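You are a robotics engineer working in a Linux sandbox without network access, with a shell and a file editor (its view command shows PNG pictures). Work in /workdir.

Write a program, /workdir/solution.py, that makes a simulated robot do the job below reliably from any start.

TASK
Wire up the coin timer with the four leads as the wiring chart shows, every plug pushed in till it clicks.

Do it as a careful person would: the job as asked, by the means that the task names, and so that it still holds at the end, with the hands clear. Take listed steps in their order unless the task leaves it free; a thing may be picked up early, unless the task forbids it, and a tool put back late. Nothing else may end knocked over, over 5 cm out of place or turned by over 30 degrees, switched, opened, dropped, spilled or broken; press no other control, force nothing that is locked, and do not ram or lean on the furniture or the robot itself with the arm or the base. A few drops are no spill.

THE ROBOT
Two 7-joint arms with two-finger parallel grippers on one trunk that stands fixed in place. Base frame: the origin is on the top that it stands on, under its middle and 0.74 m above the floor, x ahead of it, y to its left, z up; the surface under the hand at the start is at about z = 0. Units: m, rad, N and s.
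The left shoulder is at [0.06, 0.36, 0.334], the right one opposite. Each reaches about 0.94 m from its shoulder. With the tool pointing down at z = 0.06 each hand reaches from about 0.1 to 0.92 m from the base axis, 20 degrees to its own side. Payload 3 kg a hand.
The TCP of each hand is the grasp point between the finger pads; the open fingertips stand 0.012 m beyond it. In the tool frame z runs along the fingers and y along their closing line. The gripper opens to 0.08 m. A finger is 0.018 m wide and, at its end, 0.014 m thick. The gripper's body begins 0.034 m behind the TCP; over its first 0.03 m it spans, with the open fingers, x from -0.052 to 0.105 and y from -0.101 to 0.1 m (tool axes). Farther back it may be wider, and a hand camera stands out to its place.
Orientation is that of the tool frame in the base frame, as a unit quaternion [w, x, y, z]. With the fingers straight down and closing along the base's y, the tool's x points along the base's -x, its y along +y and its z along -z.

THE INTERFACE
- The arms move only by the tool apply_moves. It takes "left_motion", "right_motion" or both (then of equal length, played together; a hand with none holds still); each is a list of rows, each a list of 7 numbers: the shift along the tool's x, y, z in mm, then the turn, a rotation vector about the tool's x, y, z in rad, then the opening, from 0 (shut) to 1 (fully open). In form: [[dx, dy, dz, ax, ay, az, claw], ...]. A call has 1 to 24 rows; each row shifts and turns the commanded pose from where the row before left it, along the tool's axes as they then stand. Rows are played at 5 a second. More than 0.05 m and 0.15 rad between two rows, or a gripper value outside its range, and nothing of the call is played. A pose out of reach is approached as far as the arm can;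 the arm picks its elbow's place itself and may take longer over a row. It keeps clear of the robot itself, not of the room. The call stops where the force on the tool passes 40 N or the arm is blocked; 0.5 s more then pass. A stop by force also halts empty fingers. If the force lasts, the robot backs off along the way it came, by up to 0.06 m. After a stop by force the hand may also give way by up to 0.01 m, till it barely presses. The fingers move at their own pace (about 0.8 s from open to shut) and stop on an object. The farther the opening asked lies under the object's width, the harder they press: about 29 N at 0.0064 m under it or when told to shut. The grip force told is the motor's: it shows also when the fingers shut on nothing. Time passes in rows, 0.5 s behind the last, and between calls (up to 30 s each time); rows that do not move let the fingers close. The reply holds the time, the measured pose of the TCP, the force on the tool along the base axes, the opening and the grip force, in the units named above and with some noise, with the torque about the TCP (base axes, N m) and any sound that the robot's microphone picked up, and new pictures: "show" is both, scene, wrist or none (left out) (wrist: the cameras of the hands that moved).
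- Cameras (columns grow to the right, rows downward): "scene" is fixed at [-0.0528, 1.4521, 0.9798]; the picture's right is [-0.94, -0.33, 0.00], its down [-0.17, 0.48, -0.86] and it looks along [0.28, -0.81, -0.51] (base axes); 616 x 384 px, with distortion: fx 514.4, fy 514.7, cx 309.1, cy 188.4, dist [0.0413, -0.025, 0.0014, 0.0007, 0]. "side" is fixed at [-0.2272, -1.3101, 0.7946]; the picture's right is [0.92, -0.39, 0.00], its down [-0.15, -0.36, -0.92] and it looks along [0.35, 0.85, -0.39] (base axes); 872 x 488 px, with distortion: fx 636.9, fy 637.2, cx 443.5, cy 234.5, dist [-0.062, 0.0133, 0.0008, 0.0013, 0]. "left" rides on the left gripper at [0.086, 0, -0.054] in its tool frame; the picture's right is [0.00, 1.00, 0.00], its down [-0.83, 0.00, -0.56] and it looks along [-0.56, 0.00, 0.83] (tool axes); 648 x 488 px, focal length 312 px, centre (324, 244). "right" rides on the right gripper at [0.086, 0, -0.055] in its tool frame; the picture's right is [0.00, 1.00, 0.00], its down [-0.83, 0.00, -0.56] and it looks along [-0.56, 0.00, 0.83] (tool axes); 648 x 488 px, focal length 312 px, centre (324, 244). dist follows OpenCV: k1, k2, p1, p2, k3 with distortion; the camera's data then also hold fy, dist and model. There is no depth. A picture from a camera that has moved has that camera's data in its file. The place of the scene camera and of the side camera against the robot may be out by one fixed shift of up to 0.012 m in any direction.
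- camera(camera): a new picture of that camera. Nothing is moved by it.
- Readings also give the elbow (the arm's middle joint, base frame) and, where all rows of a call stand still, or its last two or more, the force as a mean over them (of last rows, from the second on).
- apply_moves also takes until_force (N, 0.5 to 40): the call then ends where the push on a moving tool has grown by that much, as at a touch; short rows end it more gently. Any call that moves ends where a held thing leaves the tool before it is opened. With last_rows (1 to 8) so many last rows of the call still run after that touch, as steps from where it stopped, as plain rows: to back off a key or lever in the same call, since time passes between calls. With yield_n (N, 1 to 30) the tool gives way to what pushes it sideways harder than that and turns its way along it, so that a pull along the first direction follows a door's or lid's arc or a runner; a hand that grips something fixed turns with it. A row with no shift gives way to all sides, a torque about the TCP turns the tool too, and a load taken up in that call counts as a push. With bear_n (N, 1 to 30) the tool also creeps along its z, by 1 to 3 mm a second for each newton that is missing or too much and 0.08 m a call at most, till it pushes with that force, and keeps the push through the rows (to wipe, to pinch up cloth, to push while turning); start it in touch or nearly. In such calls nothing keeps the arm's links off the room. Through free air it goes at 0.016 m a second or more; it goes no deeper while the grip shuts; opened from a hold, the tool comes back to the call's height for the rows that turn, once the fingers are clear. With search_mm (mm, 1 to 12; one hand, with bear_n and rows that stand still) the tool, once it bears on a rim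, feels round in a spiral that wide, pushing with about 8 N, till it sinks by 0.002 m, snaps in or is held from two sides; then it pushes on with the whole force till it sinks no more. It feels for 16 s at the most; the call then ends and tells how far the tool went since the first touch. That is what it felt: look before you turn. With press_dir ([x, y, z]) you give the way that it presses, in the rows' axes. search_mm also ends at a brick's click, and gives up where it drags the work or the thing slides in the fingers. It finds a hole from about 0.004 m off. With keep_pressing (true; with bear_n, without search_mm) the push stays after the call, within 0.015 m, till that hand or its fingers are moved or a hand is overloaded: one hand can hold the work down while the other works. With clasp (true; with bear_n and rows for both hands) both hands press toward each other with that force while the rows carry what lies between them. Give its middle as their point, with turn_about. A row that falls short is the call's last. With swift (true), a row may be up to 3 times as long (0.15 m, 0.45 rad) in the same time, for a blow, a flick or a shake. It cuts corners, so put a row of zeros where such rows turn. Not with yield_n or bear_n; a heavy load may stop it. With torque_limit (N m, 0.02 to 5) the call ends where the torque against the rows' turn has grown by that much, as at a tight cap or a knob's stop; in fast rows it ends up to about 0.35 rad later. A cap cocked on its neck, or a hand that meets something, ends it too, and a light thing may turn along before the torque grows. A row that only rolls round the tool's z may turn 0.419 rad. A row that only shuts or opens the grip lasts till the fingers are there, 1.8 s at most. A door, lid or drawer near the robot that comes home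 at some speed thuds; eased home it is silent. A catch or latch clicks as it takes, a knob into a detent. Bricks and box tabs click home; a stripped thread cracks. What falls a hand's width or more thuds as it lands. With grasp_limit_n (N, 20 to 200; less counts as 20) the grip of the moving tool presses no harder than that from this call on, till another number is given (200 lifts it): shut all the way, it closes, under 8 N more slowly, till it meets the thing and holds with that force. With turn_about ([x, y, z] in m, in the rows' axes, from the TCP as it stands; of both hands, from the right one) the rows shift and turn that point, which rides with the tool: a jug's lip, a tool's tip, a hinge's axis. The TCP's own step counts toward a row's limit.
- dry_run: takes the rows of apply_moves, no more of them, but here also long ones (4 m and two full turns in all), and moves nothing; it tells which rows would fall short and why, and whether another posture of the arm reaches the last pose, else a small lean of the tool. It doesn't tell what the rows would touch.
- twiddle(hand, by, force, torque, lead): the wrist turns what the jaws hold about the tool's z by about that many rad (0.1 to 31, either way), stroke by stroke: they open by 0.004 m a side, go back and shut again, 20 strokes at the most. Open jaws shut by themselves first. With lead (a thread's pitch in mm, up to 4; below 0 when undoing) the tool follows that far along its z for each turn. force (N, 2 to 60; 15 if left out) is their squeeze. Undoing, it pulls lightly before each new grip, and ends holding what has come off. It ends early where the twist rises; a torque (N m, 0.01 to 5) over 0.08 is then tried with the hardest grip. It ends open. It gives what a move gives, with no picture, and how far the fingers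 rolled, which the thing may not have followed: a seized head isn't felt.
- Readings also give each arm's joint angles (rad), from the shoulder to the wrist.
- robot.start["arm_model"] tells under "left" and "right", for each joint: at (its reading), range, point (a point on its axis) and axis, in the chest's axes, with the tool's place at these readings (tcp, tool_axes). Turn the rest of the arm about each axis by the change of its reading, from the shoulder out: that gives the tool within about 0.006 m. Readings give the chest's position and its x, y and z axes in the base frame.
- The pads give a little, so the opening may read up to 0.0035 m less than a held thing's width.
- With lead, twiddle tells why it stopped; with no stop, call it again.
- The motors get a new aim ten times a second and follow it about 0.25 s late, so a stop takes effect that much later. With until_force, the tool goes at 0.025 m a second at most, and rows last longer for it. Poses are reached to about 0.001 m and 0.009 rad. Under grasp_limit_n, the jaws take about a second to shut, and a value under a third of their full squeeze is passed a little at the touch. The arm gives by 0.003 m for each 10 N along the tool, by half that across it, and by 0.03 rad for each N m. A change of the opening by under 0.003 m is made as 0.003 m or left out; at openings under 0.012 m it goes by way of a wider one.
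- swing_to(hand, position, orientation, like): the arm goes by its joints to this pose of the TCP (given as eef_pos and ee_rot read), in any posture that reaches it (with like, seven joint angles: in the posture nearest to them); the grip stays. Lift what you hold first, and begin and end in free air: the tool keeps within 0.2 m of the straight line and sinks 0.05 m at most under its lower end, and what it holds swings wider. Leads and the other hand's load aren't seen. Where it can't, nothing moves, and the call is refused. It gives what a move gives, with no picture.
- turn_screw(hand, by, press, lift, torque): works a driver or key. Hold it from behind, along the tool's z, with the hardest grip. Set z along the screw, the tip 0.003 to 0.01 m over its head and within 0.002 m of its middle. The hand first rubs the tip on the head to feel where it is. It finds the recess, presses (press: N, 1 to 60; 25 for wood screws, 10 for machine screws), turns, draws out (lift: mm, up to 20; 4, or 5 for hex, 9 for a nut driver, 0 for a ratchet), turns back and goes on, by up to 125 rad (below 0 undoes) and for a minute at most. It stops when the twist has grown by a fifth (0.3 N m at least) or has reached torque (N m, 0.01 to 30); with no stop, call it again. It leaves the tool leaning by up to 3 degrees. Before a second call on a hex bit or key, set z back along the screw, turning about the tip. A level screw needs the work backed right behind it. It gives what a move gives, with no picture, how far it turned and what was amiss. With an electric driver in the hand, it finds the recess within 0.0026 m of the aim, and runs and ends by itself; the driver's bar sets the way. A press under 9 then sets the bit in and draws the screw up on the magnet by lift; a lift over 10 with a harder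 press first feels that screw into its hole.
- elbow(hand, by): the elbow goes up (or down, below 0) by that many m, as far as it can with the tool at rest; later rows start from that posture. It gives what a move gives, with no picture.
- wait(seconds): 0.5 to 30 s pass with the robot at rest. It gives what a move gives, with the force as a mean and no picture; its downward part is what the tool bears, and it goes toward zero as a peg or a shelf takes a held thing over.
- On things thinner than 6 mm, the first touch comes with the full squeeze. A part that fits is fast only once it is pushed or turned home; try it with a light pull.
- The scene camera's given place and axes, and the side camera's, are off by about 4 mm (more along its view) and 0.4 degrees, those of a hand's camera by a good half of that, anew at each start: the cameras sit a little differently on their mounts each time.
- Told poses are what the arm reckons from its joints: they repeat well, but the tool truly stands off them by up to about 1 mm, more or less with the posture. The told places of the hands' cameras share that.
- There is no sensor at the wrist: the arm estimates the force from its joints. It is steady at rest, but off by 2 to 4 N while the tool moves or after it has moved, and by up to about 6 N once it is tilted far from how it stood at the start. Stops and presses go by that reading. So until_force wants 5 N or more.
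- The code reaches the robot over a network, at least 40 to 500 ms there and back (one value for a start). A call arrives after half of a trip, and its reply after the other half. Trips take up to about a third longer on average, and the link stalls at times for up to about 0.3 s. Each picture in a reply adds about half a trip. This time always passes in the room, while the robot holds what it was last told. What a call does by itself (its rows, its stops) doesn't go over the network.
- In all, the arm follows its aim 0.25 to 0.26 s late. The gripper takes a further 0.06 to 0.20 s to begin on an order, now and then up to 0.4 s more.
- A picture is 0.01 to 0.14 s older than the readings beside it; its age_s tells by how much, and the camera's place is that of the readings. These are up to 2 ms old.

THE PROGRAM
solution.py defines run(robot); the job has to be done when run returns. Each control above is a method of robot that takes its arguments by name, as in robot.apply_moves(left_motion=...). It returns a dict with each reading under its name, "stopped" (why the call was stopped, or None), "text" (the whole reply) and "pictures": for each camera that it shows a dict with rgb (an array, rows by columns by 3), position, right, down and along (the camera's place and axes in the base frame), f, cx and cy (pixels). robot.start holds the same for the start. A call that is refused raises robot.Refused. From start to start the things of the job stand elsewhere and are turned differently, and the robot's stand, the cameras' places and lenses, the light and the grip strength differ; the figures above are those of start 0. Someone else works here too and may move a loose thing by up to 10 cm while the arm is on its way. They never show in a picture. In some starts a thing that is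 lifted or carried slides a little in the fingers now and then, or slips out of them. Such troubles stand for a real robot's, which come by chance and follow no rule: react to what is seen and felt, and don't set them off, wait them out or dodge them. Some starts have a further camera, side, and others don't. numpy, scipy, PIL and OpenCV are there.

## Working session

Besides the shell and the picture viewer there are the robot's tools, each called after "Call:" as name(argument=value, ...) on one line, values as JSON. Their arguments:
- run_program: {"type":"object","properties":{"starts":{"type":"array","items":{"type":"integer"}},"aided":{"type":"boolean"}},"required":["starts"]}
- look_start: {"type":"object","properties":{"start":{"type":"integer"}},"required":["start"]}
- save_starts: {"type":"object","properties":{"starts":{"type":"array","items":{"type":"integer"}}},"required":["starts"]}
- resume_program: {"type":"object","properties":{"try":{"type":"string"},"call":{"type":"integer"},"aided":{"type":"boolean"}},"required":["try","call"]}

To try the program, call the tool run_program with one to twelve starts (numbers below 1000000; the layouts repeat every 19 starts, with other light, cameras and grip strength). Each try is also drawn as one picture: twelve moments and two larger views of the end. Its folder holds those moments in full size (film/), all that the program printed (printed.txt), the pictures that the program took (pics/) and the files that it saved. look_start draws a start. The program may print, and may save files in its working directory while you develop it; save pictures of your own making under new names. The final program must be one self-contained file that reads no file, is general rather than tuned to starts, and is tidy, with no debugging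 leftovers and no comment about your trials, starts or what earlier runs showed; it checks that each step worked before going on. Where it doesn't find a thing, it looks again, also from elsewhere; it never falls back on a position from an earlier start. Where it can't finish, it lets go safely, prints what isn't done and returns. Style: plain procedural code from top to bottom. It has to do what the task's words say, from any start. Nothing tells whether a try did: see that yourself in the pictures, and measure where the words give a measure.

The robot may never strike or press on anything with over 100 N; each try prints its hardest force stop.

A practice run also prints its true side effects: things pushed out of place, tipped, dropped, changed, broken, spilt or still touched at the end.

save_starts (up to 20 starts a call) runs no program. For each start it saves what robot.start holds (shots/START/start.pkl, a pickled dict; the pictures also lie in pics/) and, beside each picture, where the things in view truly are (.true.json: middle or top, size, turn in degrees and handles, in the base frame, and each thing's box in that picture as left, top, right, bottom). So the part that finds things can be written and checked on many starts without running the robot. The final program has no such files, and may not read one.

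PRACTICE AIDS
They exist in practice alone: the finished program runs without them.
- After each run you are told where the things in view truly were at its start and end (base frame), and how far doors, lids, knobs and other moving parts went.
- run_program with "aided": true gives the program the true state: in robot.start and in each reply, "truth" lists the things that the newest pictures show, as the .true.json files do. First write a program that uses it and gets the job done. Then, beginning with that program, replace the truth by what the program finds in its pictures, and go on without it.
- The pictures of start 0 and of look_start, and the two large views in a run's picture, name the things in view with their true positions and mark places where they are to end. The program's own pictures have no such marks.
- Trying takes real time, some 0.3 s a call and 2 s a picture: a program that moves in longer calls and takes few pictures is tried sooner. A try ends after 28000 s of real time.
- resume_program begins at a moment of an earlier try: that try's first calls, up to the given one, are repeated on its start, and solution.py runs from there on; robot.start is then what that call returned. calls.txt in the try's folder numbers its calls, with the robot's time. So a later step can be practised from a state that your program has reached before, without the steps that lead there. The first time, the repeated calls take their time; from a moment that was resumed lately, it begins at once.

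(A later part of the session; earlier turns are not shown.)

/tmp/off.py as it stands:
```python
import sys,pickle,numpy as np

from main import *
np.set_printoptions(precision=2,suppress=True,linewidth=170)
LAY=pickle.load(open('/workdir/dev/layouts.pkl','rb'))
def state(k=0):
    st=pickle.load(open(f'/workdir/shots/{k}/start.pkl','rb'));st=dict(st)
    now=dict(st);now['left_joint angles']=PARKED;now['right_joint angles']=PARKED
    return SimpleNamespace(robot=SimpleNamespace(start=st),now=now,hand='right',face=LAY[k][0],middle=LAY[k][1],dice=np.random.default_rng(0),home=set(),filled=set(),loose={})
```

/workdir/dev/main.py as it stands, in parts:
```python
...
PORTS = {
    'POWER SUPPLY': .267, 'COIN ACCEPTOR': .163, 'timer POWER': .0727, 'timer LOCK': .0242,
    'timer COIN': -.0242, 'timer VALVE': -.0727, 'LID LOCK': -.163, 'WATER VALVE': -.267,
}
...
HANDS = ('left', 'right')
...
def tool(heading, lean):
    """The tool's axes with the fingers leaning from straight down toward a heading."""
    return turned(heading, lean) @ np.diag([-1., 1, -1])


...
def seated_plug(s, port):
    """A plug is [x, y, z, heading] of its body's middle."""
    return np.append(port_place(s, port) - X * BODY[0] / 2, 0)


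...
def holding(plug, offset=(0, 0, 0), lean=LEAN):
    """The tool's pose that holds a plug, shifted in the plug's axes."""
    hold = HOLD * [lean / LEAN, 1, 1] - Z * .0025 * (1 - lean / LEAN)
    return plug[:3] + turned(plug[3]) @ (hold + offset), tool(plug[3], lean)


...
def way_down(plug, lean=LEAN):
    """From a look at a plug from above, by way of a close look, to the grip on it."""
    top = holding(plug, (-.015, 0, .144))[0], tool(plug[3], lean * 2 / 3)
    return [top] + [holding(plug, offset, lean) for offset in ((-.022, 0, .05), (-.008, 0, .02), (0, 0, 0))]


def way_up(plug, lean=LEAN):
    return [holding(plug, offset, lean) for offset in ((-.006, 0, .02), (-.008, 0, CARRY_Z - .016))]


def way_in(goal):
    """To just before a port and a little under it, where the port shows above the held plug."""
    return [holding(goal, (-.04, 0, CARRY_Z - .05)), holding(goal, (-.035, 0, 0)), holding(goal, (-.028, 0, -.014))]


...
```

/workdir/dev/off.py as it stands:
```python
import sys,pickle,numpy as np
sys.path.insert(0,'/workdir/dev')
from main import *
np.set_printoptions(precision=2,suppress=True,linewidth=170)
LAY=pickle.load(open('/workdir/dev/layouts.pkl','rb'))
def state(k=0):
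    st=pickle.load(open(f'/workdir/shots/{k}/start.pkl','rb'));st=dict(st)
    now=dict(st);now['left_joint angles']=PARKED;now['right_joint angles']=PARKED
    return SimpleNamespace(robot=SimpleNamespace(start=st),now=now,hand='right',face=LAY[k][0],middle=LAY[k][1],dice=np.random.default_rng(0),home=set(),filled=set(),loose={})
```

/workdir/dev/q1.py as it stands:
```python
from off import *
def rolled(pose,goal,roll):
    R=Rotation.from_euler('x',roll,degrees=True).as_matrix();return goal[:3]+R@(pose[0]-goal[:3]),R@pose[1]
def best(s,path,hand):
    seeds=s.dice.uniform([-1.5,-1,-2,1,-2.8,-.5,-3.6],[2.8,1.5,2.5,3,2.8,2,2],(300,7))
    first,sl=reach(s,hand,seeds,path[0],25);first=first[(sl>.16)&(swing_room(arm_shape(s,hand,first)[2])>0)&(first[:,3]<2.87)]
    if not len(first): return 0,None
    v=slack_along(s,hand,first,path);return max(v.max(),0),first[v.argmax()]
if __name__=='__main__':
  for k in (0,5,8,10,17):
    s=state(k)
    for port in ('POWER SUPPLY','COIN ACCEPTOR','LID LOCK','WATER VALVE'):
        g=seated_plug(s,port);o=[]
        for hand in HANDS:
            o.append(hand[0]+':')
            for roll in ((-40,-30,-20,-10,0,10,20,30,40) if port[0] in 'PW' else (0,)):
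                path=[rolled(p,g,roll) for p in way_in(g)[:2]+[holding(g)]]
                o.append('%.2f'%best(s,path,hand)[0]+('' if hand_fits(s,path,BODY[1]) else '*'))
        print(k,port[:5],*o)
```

```bash
cd /workdir/dev; cat > q2.py <<'E'
from q1 import *
def H(s,back,y,z,heading=0,lean=30): return np.array([s.face-back,s.middle+y,z]),tool(heading,lean)
for k in (0,8,17):
  s=state(k)
  for name,p0,m0,spot,port in (('g',(60,185,10),300,-.163,'timer LOCK'),('y',(80,-210,6),-330,.163,'timer COIN'),('yb',(190,-190,10),-300,.163,'timer COIN'),('r',(55,-75,-8),45,.2,'timer POWER'),('b',(64,-19,10),-137,-.2,'timer VALVE'),('park',(60,185,10),300,-.25,None)):
    o=[]
    for hand in HANDS:
      for hl in (30,60,90):
        plug=np.array([s.face-p0[0]/1e3,s.middle+p0[1]/1e3,.007,p0[2]]);dx=.07*np.cos(np.radians(hl-30));dz=(hl-30)*.0006
        my=np.clip(m0/1e3,-.25,.2)
        path=way_down(plug)+way_up(plug)+[H(s,.13-dx,my,.46+dz,0,hl),H(s,.07-dx,spot,.46+dz,0,hl),H(s,.07-dx,spot,.41+dz,0,hl),H(s,.2-dx,spot,.32+dz,0,hl)]
        if port: g=seated_plug(s,port);path+=[H(s,.14,PORTS[port],.17)]+way_in(g)+[holding(g)]
        else: path+=[H(s,.14,spot+.15,.17),H(s,.08,spot+.15,.02)]
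        v,j=best(s,path,hand);o.append('%s%d %.2f'%(hand[0],hl,v))
    print(k,name,*o,flush=True)
E
OMP_NUM_THREADS=1 python q2.py & cat > q3.py <<'E'
from q1 import *
for k in (5,8):
  s=state(k);g=seated_plug(s,'POWER SUPPLY')
  for back,y in ((.06,.05),(.06,.12),(.06,.2),(.1,.05),(.1,.15)):
    plug=np.array([s.face-back,s.middle+y,.007,15]);o=[]
    for hand,roll in (('left',-40),('left',-25),('left',0),('left',25),('right',15),('right',25),('right',35)):
        v,j=best(s,way_down(plug)+way_up(plug)+[rolled(p,g,roll) for p in way_in(g)[:2]+[holding(g)]],hand);o.append('%s%d %.2f%s'%(hand[0],roll,v,'' if j is None or v<.1 else '(j5 %.1f)'%j[4]))
    print('PS',k,back,y,*o,flush=True)
E
OMP_NUM_THREADS=1 python q3.py > /tmp/a1; wait; cat /tmp/a1
```

```text
0 g l30 0.05 l60 0.08 l90 0.10 r30 0.22 r60 0.11 r90 0.10
0 y l30 0.10 l60 0.10 l90 0.10 r30 0.10 r60 0.10 r90 0.10
0 yb l30 0.10 l60 0.10 l90 0.09 r30 0.08 r60 0.07 r90 0.10
0 r l30 0.10 l60 0.10 l90 0.10 r30 0.22 r60 0.14 r90 0.10
0 b l30 0.21 l60 0.21 l90 0.10 r30 0.15 r60 0.09 r90 0.10
0 park l30 0.05 l60 0.09 l90 0.09 r30 0.10 r60 0.10 r90 0.10
8 g l30 0.10 l60 0.06 l90 0.05 r30 0.00 r60 0.10 r90 0.08
8 y l30 0.10 l60 0.10 l90 0.10 r30 0.10 r60 0.10 r90 0.10
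8 yb l30 0.10 l60 0.10 l90 0.10 r30 0.10 r60 0.10 r90 0.10
8 r l30 0.10 l60 0.10 l90 0.10 r30 0.09 r60 0.10 r90 0.10
8 b l30 0.00 l60 0.09 l90 0.10 r30 0.22 r60 0.22 r90 0.09
8 park l30 0.00 l60 0.09 l90 0.05 r30 0.07 r60 0.10 r90 0.10
17 g l30 0.10 l60 0.10 l90 0.10 r30 0.12 r60 0.10 r90 0.10
17 y l30 0.10 l60 0.09 l90 0.10 r30 0.10 r60 0.10 r90 0.10
17 yb l30 0.10 l60 0.08 l90 0.09 r30 0.08 r60 0.10 r90 0.10
17 r l30 0.09 l60 0.10 l90 0.09 r30 0.21 r60 0.10 r90 0.10
17 b l30 0.22 l60 0.17 l90 0.09 r30 0.10 r60 0.10 r90 0.10
17 park l30 0.10 l60 0.10 l90 0.10 r30 0.10 r60 0.10 r90 0.10
PS 5 0.06 0.05 l-40 0.09 l-25 0.09 l0 0.09 l25 0.17(j5 2.6) r15 0.22(j5 0.1) r25 0.22(j5 0.2) r35 0.22(j5 -0.3)
PS 5 0.06 0.12 l-40 0.07 l-25 0.08 l0 0.10 l25 0.21(j5 -2.6) r15 0.22(j5 0.2) r25 0.22(j5 0.2) r35 0.22(j5 -0.3)
PS 5 0.06 0.2 l-40 0.10 l-25 0.00 l0 0.08 l25 0.13(j5 2.8) r15 0.22(j5 -0.2) r25 0.22(j5 -0.4) r35 0.22(j5 -0.2)
PS 5 0.1 0.05 l-40 0.10 l-25 0.10 l0 0.10 l25 0.19(j5 -2.4) r15 0.22(j5 0.1) r25 0.22(j5 -0.5) r35 0.22(j5 -0.3)
PS 5 0.1 0.15 l-40 0.09 l-25 0.09 l0 0.09 l25 0.09 r15 0.22(j5 -0.4) r25 0.22(j5 -0.4) r35 0.13(j5 -0.4)
PS 8 0.06 0.05 l-40 0.10 l-25 0.10 l0 0.10 l25 0.14(j5 2.5) r15 0.10 r25 0.10 r35 0.12(j5 -0.5)
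PS 8 0.06 0.12 l-40 0.07 l-25 0.10 l0 0.09 l25 0.17(j5 2.7) r15 0.10 r25 0.09 r35 0.12(j5 -0.4)
PS 8 0.06 0.2 l-40 0.11(j5 2.7) l-25 0.12(j5 2.6) l0 0.13(j5 2.6) l25 0.14(j5 2.6) r15 0.10 r25 0.10 r35 0.11(j5 -0.5)
PS 8 0.1 0.05 l-40 0.10 l-25 0.08 l0 0.00 l25 0.13(j5 2.8) r15 0.10 r25 0.10 r35 0.12(j5 -0.5)
PS 8 0.1 0.15 l-40 0.08 l-25 0.08 l0 0.08 l25 0.09 r15 0.04 r25 0.07 r35 0.11(j5 -0.8)
```

```bash
cd /workdir; ls; ls dev; wc -l dev/main.py dev/hook.py
```

```text
__pycache__
dev
pics
runs
shots
solution.py
start0
bk.py
cam.py
e1.py
e10.py
e2.py
e3.py
e4.py
e5.py
e6.py
e7.py
e8.py
e9.py
ed.py
ev.py
exp1.py
hook.py
hook_v5.py
kin.py
layouts.pkl
lb.py
lg.py
lib0.py
lib1.py
lib2.py
m0.jpg
m1.jpg
m_left.jpg
m_right.jpg
m_scene.jpg
m_side.jpg
main.py
main_v1.py
main_v2.py
main_v3.py
main_v4.py
main_v5.py
mk.sh
mont.py
off.py
p1.py
p10.py
p11.py
p12.py
p13.py
p14.py
p2.py
p3.py
p4.py
p5.py
p6.py
p7.pkl
p7.py
p8.py
p9.py
per.py
picks.pkl
probe1.py
q1.py
q2.py
q3.py
res.npy
rs.py
s.png
sheet.py
show.py
sim.py
survey.pkl
sv.py
t1.py
t10.py
t11.py
t12.py
t13.py
t14.py
t15.py
t16.py
t17.py
t18.py
t19.py
t2.py
t20.py
t21.py
t22.py
t23.py
t24.py
t3.py
t4.py
t5.py
t6.py
t7.py
t8.py
t9.py
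x1.py
 1271 dev/main.py
  103 dev/hook.py
 1374 total
```

```bash
cd /workdir; sed -n 1,420p dev/main.py
```

```text
"""Wire the coin timer: push both plugs of each of the four leads into their ports till they click.

The hand cameras find the rig and the plugs. One arm works at a time while the other waits aside.
After every step the bench is looked over again, and the next step is chosen from what is seen.
Lengths are in metres and angles in degrees, in the base frame, unless a comment says otherwise.
"""
from collections import Counter
from itertools import combinations, permutations, product
from types import SimpleNamespace

import cv2
import numpy as np
from scipy.spatial.distance import cdist
from scipy.spatial.transform import Rotation

# The wiring chart: each lead's two ports, the left one first.
WIRING = {
    'red': ('POWER SUPPLY', 'timer POWER'),
    'yellow': ('COIN ACCEPTOR', 'timer COIN'),
    'green': ('timer LOCK', 'LID LOCK'),
    'blue': ('timer VALVE', 'WATER VALVE'),
}
# The rig: how far each port lies to the left of the timer's middle, and how high.
PORTS = {
    'POWER SUPPLY': .267, 'COIN ACCEPTOR': .163, 'timer POWER': .0727, 'timer LOCK': .0242,
    'timer COIN': -.0242, 'timer VALVE': -.0727, 'LID LOCK': -.163, 'WATER VALVE': -.267,
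}
PORT_Z = .0422
LEAD = {port: colour for colour, ports in WIRING.items() for port in ports}
MATE = {port: mate for ports in WIRING.values() for port, mate in (ports, ports[::-1])}
# The leads: the range of hues of each, which ones have flat tips, and a plug's body.
HUES = {'red': (-14, 12), 'yellow': (45, 66), 'green': (82, 150), 'blue': (215, 242)}
FLAT = ('yellow', 'green')
BODY = np.array([.028, .016, .014])

# A plug is held at its rear, fingers leaning forward, so that the hand stays clear of the boxes.
LEAN = 30
HOLD = np.array([-.0125, 0, .0092])
OPEN, AJAR, SHUT = .08, .026, 0.
CARRY_Z, SHALLOW = .08, .0025
# A lead's length between its plugs, and how far apart they can be before the one drags the other.
LENGTH, SPAN = .42, .29
# The spots where a plug may lie: how far before the rig, and how far to the left of its middle.
BACKS, LEFTS = np.arange(1, 9) * .025, np.arange(-30, 31) * .0125
MOST_STEPS, BEAM, HOOKING = 45, 80, 14
HANDS = ('left', 'right')
PARKED = np.array([0, -.1, -1.15, 1.9, 0, 1.4, -.8])
# Edges of a dark finger pad in mm (tool axes, y from its inner face): from, to, outward.
PAD_EDGES = [
    ((9, 9.6, -4), (9, 9.6, 9), (0, 1, 0)),
    ((8, 8.55, -5), (-8, 9.25, -4.6), (0, 1, 0)),
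    ((9, 1, 10.1), (9, 8.5, 10.1), (0, 0, 1)),
    ((-9, 1.5, -4.6), (-9, 8, -4.6), (0, 0, -1)),
    ((-9, .7, -3), (-9, .7, 2), (0, -1, 0)),
]
X, Y, Z = np.eye(3)
norm = np.linalg.norm


class Stuck(Exception):
    """The work cannot go on."""


# ---------------------------------------------------------------- geometry

def grid(*axes):
    return np.stack(np.meshgrid(*axes, indexing='ij'), -1)


def ramp(value, zero, one):
    return np.clip((value - zero) / (one - zero), 0, 1)


def wrap(angle):
    return (angle + 180) % 360 - 180


def turned(heading, rise=0):
    """Axes whose x points along a heading and rises by an angle."""
    return Rotation.from_euler('ZY', [heading, -rise], degrees=True).as_matrix()


def tool(heading, lean):
    """The tool's axes with the fingers leaning from straight down toward a heading."""
    return turned(heading, lean) @ np.diag([-1., 1, -1])


def turn_between(a, b):
    return Rotation.from_matrix(a.T @ b).as_rotvec()


def steps(path, shift, turn):
    """A path of poses (place, axes), cut into steps no longer than shift and turn (rad)."""
    poses = [path[0]]
    for (p, a), (q, b) in zip(path, path[1:]):
        spin = turn_between(a, b)
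        count = int(max(norm(q - p, axis=-1).max() / shift, norm(spin) / turn)) + 1
        for part in np.arange(1, count + 1) / count:
            poses.append((p + (q - p) * part, a @ Rotation.from_rotvec(spin * part).as_matrix()))
    return poses


def port_place(s, port):
    return np.array([s.face, s.middle + PORTS[port], PORT_Z])


def seated_plug(s, port):
    """A plug is [x, y, z, heading] of its body's middle."""
    return np.append(port_place(s, port) - X * BODY[0] / 2, 0)


# ---------------------------------------------------------------- room for the hand and the arm

def hand_boxes(opening):
    """The hand as boxes (low corner, high corner) in the tool's axes."""
    half = opening * 500
    boxes = [((-20, -101, -105), (20, 101, -36)), ((-52, -17, -88), (-20, 17, -45)),
             ((76, -14, -80), (104, 14, -48)), ((-45, -75, -230), (45, 75, -105))]
    for side in (1, -1):
        boxes += [((-9, side * half, -6), (9, side * (half + 14), 11)),
                  ((-10, side * (half + 9), -36), (10, side * (half + 26), -16))]
    return np.sort(np.array(boxes), axis=1) / 1000


def hand_points(places, axes, opening):
    points = np.concatenate([grid(*np.linspace(*box, 3).T).reshape(-1, 3) for box in hand_boxes(opening)])
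    return points @ axes.transpose(0, 2, 1) + places[:, None]


def room(s, points):
    """How far points are from the rig, from all that stands beyond and beside it, and from the arms' feet."""
    x, y, z = np.moveaxis(points - [s.face, s.middle, 0], -1, 0)
    foot = np.hypot(points[..., 0] - .06, np.abs(points[..., 1]) - .36)
    pole = np.hypot(points[..., 0] - .05 + .25 * z, points[..., 1])
    return np.min([
        np.max([-.016 - x, np.abs(y) - .33, z - .011], 0),
        np.max([-x, np.abs(y) - .31, z - .135], 0),
        np.maximum(.08 - x, z - .35),
        np.maximum(y + .374, z - .26),
        np.maximum(.58 - y, z - .35),
        np.maximum(foot - .085, z - .3),
        pole - np.where(z < .14, .07, .04),
    ], 0)


def hand_fits(s, path, opening, plugs=(), margin=.002):
    """Whether the hand goes along a path without meeting the bench, the rig or these plugs."""
    places, axes = map(np.array, zip(*steps(path, .008, .08)))
    points = hand_points(places, axes, opening)
    if points[..., 2].min() < 0 or room(s, points).min() < margin:
        return False
    boxes = hand_boxes(opening)
    for plug in plugs:
        skin = grid(np.linspace(-.02, .02, 7), [-.006, 0, .006], [0, .006]).reshape(-1, 3)
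        local = (plug[:3] + skin @ turned(plug[3]).T - places[:, None]) @ axes
        local = local.reshape(-1, 1, 3)
        if ((local > boxes[:, 0]) & (local < boxes[:, 1])).all(2).any():
            return False
    return True


def arm_shape(s, hand, joints):
    """For rows of joint angles: the tool's place and axes, and a point and the axis of each joint."""
    model = s.robot.start['arm_model'][hand]
    turn = np.tile(np.array(s.robot.start['chest axes']).T, (len(joints), 1, 1))
    shift = np.array(s.robot.start['chest position'])
    points, axes = [], []
    for point, axis, angle in zip(model['point'], model['axis'], (joints - model['at']).T):
        points.append(turn @ point + shift)
        axes.append(turn @ axis)
        turn = turn @ Rotation.from_rotvec(np.outer(angle, axis) / norm(axis)).as_matrix()
        shift = points[-1] - turn @ point
    return turn @ model['tcp'] + shift, turn @ np.array(model['tool_axes']).T, np.stack(points, 1), np.stack(axes, 1)


def arm_room(s, points):
    """The least room round the forearm and the wrist, also from the other arm; the elbow has to stay high."""
    links = np.concatenate([np.linspace(points[:, 3], points[:, 4], 5, axis=1), points[:, 6:]], 1)
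    other_arm = norm(links[..., :2] - points[:, :1, :2] * [1, -1], axis=2) - .095
    return np.min([np.minimum(room(s, links), other_arm).min(1) - .06, points[:, 3, 2] - .3, points[:, 3, 0] + .22], 0)


def swing_room(points):
    """How much farther the forearm is from the other arm's shoulder than a swing by the joints needs."""
    shoulder = points[:, :1] * [1, -1, 1] + np.sign(points[:, :1, 1:2]) * Y * .15 + [.08, 0, .06]
    return norm(np.linspace(points[:, 3], points[:, 4], 9, axis=1) - shoulder, axis=2).min(1) - .115


def reach(s, hand, joints, pose, rounds):
    """Least joint steps to a pose, as the arm takes them: the new joints, and how far (rad) from trouble."""
    low, high = np.array(s.robot.start['arm_model'][hand]['range']).T
    free = np.ones(joints.shape, bool)
    for _ in range(rounds):
        place, axes, points, spins = arm_shape(s, hand, joints)
        miss = np.c_[pose[0] - place, Rotation.from_matrix(pose[1] @ axes.transpose(0, 2, 1)).as_rotvec()]
        effect = np.concatenate([np.cross(spins, place[:, None] - points), spins], 2) * free[..., None]
        square = effect.transpose(0, 2, 1) @ effect + 1e-5 * np.eye(6)
        step = (effect @ np.linalg.solve(square, miss[..., None]))[..., 0]
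        joints = np.clip(joints + step * .4 / np.maximum(np.abs(step).max(1, keepdims=True), .4), low, high)
        free = (free & (joints > low) & (joints < high)) | (rounds > 5)
    # The other joints make up for one at its stop, but a folded elbow brings the hand to its own arm.
    spare = np.minimum(joints - low, high - joints).min(1)
    slack = np.min([.11 + .75 * spare, 1.5 * (high[3] - .04 - joints[:, 3]), 10 * arm_room(s, points) + .05], 0)
    return joints, np.where(norm(miss, axis=1) < .002, slack, -1)


def slack_along(s, hand, joints, path, shift=.025):
    """For rows of joint angles, the least distance (rad) from trouble as the tool follows a path."""
    joints, slack = reach(s, hand, joints, path[0], 3)
    for place, axes in steps(path, shift, 4 * shift):
        going = slack > .1
        if going.any():
            joints[going], here = reach(s, hand, joints[going], (np.broadcast_to(place, (len(joints), 3))[going], axes), 4)
            slack[going] = np.minimum(slack[going], here)
    return slack


def postures(s, path, hands):
    """Hands and first postures from which a path can be followed, the easiest first."""
    found = []
    for hand in hands:
        now = np.array(s.now[hand + '_joint angles'])
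        seeds = s.dice.uniform([-1.5, -1, -2, 1, -2.8, -.5, -3.6], [2.8, 1.5, 2.5, 3, 2.8, 2, 2], (300, 7))
        first, slack = reach(s, hand, np.vstack([now, seeds]), path[0], 25)
        first = first[(slack > .16) & (swing_room(arm_shape(s, hand, first)[2]) > 0) & (first[:, 3] < 2.87)]
        slack = slack_along(s, hand, first, path) if len(first) else np.zeros(0)
        worth = np.minimum(slack, .45) - .025 * np.abs(first - now).max(1) + .05 * (hand == s.hand)
        found += [(worth[row], hand, first[row]) for row in np.flatnonzero(slack > .1)]
    choices = []
    for _, hand, posture in sorted(found, key=lambda choice: -choice[0]):
        if all(hand != other or np.abs(posture - like).max() > .6 for other, like in choices):
            choices.append((hand, posture))
    return choices


# ---------------------------------------------------------------- moving

def tool_pose(s, hand=None):
    hand = hand or s.hand
    w, *xyz = s.now[hand + '_ee_rot']
    return np.array(s.now[hand + '_eef_pos']), Rotation.from_quat([*xyz, w]).as_matrix()


def width(s):
    return s.now[s.hand + '_width']


def play(s, rows, **options):
    """Plays rows with the working hand; tells whether they ran through."""
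    for first in range(0, len(rows), 24):
        s.now = s.robot.apply_moves(**{s.hand + '_motion': rows[first:first + 24]}, **options)
        s.clicked |= 'snap' in str(s.now.get('heard'))
        if s.now['stopped']:
            return False
    return True


def rows_along(s, path, opening, shift, turn):
    poses = steps([tool_pose(s)] + path, shift, turn)
    return np.array([[*(a.T @ (q - p) * 1000), *turn_between(a, b), min(opening / OPEN, 1)]
                     for (p, a), (q, b) in zip(poses, poses[1:])]).tolist()


def move(s, path, opening, shift=.025, **options):
    """Moves the working hand along a path of poses; tells whether it got to the end."""
    through = play(s, rows_along(s, path, opening, shift, .12), **options)
    place, axes = tool_pose(s)
    return through and norm(place - path[-1][0]) < .004 and norm(turn_between(axes, path[-1][1])) < .04


def can_follow(s, path):
    """Whether the arm can follow a path from where it stands, by its own reckoning too."""
    if slack_along(s, s.hand, np.array([s.now[s.hand + '_joint angles']]), [tool_pose(s)] + path)[0] < .1:
        return False
    cuts = (rows_along(s, path, AJAR, shift, 5 * shift) for shift in (.04, .07, .12, 1))
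    rows = next(rows for rows in cuts if len(rows) <= 24)
    return 'fall short' not in s.robot.dry_run(**{s.hand + '_motion': rows})['text']


def grip(s, opening):
    play(s, [[0] * 6 + [opening / OPEN]] * 2)


def swing(s, goal, pose=None):
    """Takes the working arm through free air to a posture, in hops short enough to know its way."""
    now = np.array(s.now[s.hand + '_joint angles'])
    low, high = np.array(s.robot.start['arm_model'][s.hand]['range']).T
    for spread in np.linspace(0, .8, 80):
        via = np.clip((now + goal) / 2 + s.dice.normal(0, spread, 7), low + .1, high - .1)
        places, axes, points, _ = arm_shape(s, s.hand, np.r_[np.linspace(now, via, 25), np.linspace(via, goal, 25)])
        outline = hand_points(places, axes, OPEN)
        clear = np.min([room(s, outline).min(1), outline[..., 2].min(1) - .1, arm_room(s, points) + .03, swing_room(points) + .025], 0)
        if clear.min() > min(.025, clear[0] - .003, clear[-1] - .003):
            break
    else:
        return False
    route = [now, via, goal] if spread else [now, goal]
    hops = np.concatenate([np.linspace(a, b, int(np.abs(b - a).max() / .9) + 2)[1:] for a, b in zip(route, route[1:])])
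    poses = list(zip(*arm_shape(s, s.hand, hops)[:2]))
    for hop, (place, axes) in zip(hops, poses[:-1] + [pose or poses[-1]]):
        quaternion = np.roll(Rotation.from_matrix(axes).as_quat(), 1)
        try:
            s.now = s.robot.swing_to(hand=s.hand, position=place.tolist(), orientation=quaternion.tolist(), like=hop.tolist())
        except s.robot.Refused:
            return False
        if s.now['stopped']:
            return False
    return True


def heading_of(axes):
    return np.degrees(np.arctan2(-axes[0, 1], axes[1, 1]))


def rise(s):
    """Takes the working hand back from the rig and up into free air."""
    place, axes = tool_pose(s)
    if place[2] < .19:
        back = place - axes @ Z * .03 + Z * .01
        move(s, [(back, axes), (np.append(back[:2], .21), axes)], width(s), .02)


def begin(s, path, hands=HANDS):
    """Brings a hand that can follow a path to its first pose, with the other arm parked."""
    for hand, posture in postures(s, path, hands)[:5]:
        if hand != s.hand and swing(s, PARKED):
            s.hand = hand
        if hand == s.hand and swing(s, posture, path[0]) and (len(path) == 1 or can_follow(s, path[1:])):
            return True
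    return False


# ---------------------------------------------------------------- seeing

def project(camera, points):
    rays = points - camera['position']
    depth = np.maximum(rays @ camera['along'], .001)
    return np.stack([camera['cx'] - .5 + camera['f'] * (rays @ camera['right']) / depth,
                     camera['cy'] - .5 + camera['f'] * (rays @ camera['down']) / depth], -1)


def sample(camera, image, points, border=cv2.BORDER_CONSTANT):
    """The image's values at a two-dimensional array of points in space."""
    pixels = project(camera, points).astype(np.float32)
    return cv2.remap(image, pixels[..., 0], pixels[..., 1], cv2.INTER_LINEAR, borderMode=border)


def outline(camera, points):
    """The convex outline of some points in the picture, in sixteenths of a pixel."""
    return cv2.convexHull((project(camera, points.reshape(-1, 3)) * 16).clip(-1e6, 1e6).astype(np.int32))


def bench_points(s):
    """The bench in front of the rig, at the height of a plug's middle, every 2 mm."""
    return grid(np.arange(.08, s.face - .008, .002), s.middle + np.arange(-.38, .56, .002), [BODY[2] / 2])[:, :, 0]


def colour_masks(s, camera, faintest):
    """For each lead, how much each pixel looks like it (0 to 1). The bench serves as the grey."""
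    rgb = cv2.GaussianBlur(camera['rgb'].astype(np.float32), (0, 0), .7)
    bench = sample(camera, rgb, bench_points(s)[::5, ::5])
    if camera['position'][2] > .3 and bench.any():
        s.grey[s.hand] = np.median(bench[bench.any(2)], 0) + 1
    grey = s.grey[s.hand]
    hue, saturation, value = cv2.split(cv2.cvtColor(rgb * np.float32(grey.mean() / grey), cv2.COLOR_RGB2HSV))
    vivid = ramp(saturation, .14, .32) * ramp(saturation * value, faintest, 3 * faintest)
    vivid = np.maximum(vivid, .8 * ramp(saturation, .06, .14) * ramp(value, 150, 190))
    # Yellow in the shade has the hue of the rig's wooden base, but is purer.
    wood = cv2.fillConvexPoly(np.ones_like(hue), outline(camera, grid([-.018, .02], [-.34, .34], [0, .012]) + [s.face, s.middle, 0]), 0, cv2.LINE_8, 4)
    hue += 14 * ramp(saturation + .4 * wood, .68, .82) * ((hue > 25) & (hue < 48))
    masks = {colour: vivid * ramp(np.abs(wrap(hue - (low + high) / 2)), (high - low) / 2 + 5, (high - low) / 2)
             for colour, (low, high) in HUES.items()}
    # Where red and green meet, they blend into yellow.
    masks['yellow'] *= 1 - np.minimum(*(cv2.dilate(masks[colour], np.ones((7, 7))) for colour in ('red', 'green')))
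    return masks


def picture(s, faintest=10):
    """A new picture of the working hand's camera, with its corrected place and its colour masks."""
    camera = dict(s.robot.camera(camera=s.hand)['pictures'][s.hand])
    for key in ('position', 'right', 'down', 'along'):
        camera[key] = np.array(camera[key], float)
    camera['grey'] = np.log(camera['rgb'].astype(np.float32).mean(2) + 20)
    camera['position'] += tool_pose(s)[1] @ s.camera_shift[s.hand]
    camera['masks'] = colour_masks(s, camera, faintest)
    return camera


def check_camera(s):
    """Finds how far the camera sits off its told place, from where it sees the open hand's pads."""
    camera = picture(s)
    place, axes = tool_pose(s)
    points = np.concatenate([np.linspace(a, b, 8) for a, b, _ in PAD_EDGES]) / 1000 + Y * width(s) / 2
    outward = np.repeat([edge[2] for edge in PAD_EDGES], 8, 0) / 1000
    points, outward = (np.r_[v, v * [1, -1, 1]] @ axes.T for v in (points, outward))
    shift = np.zeros(3)
    for span, gap in ((.01, 1.2), (.0016, .5), (.0004, .4)):
        shifts = shift + grid(*[np.linspace(-span, span, 21)] * 3).reshape(-1, 1, 3)
        inner, outer = (sample(camera, camera['grey'], place + points + side * outward - shifts) for side in (-gap, gap))
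        contrast = np.tanh(2 * (outer - inner)).mean(1)
        shift = shifts[contrast.argmax(), 0]
    if contrast.max() > .55:
        s.camera_shift[s.hand] += axes.T @ shift
    return contrast.max() > .55


def port_rim(flat, across, up):
    """A port's bright rim (0 to 1) at these distances from its middle."""
    off = np.maximum(np.abs(across) - .0073, np.abs(up) - .0057) if flat else np.hypot(across, up) - .004
    return np.exp(-(off / .0008) ** 2).astype(np.float32)


def find_timer(camera, faces, middles):
    """Where the picture shows the timer's row of four ports: how well, x of the face, y of the middle."""
    step = middles[1] - middles[0]
    across, ups = np.arange(-.094, .094, step), np.arange(-.024, .0145, step)
    y, z = np.moveaxis(grid(across, ups), -1, 0)
    drawing = np.full(y.shape + (3,), (25, 70, 115), np.float32)
    for colour, ports in WIRING.items():
        for offset in (PORTS[port] for port in ports if port.startswith('timer')):
```

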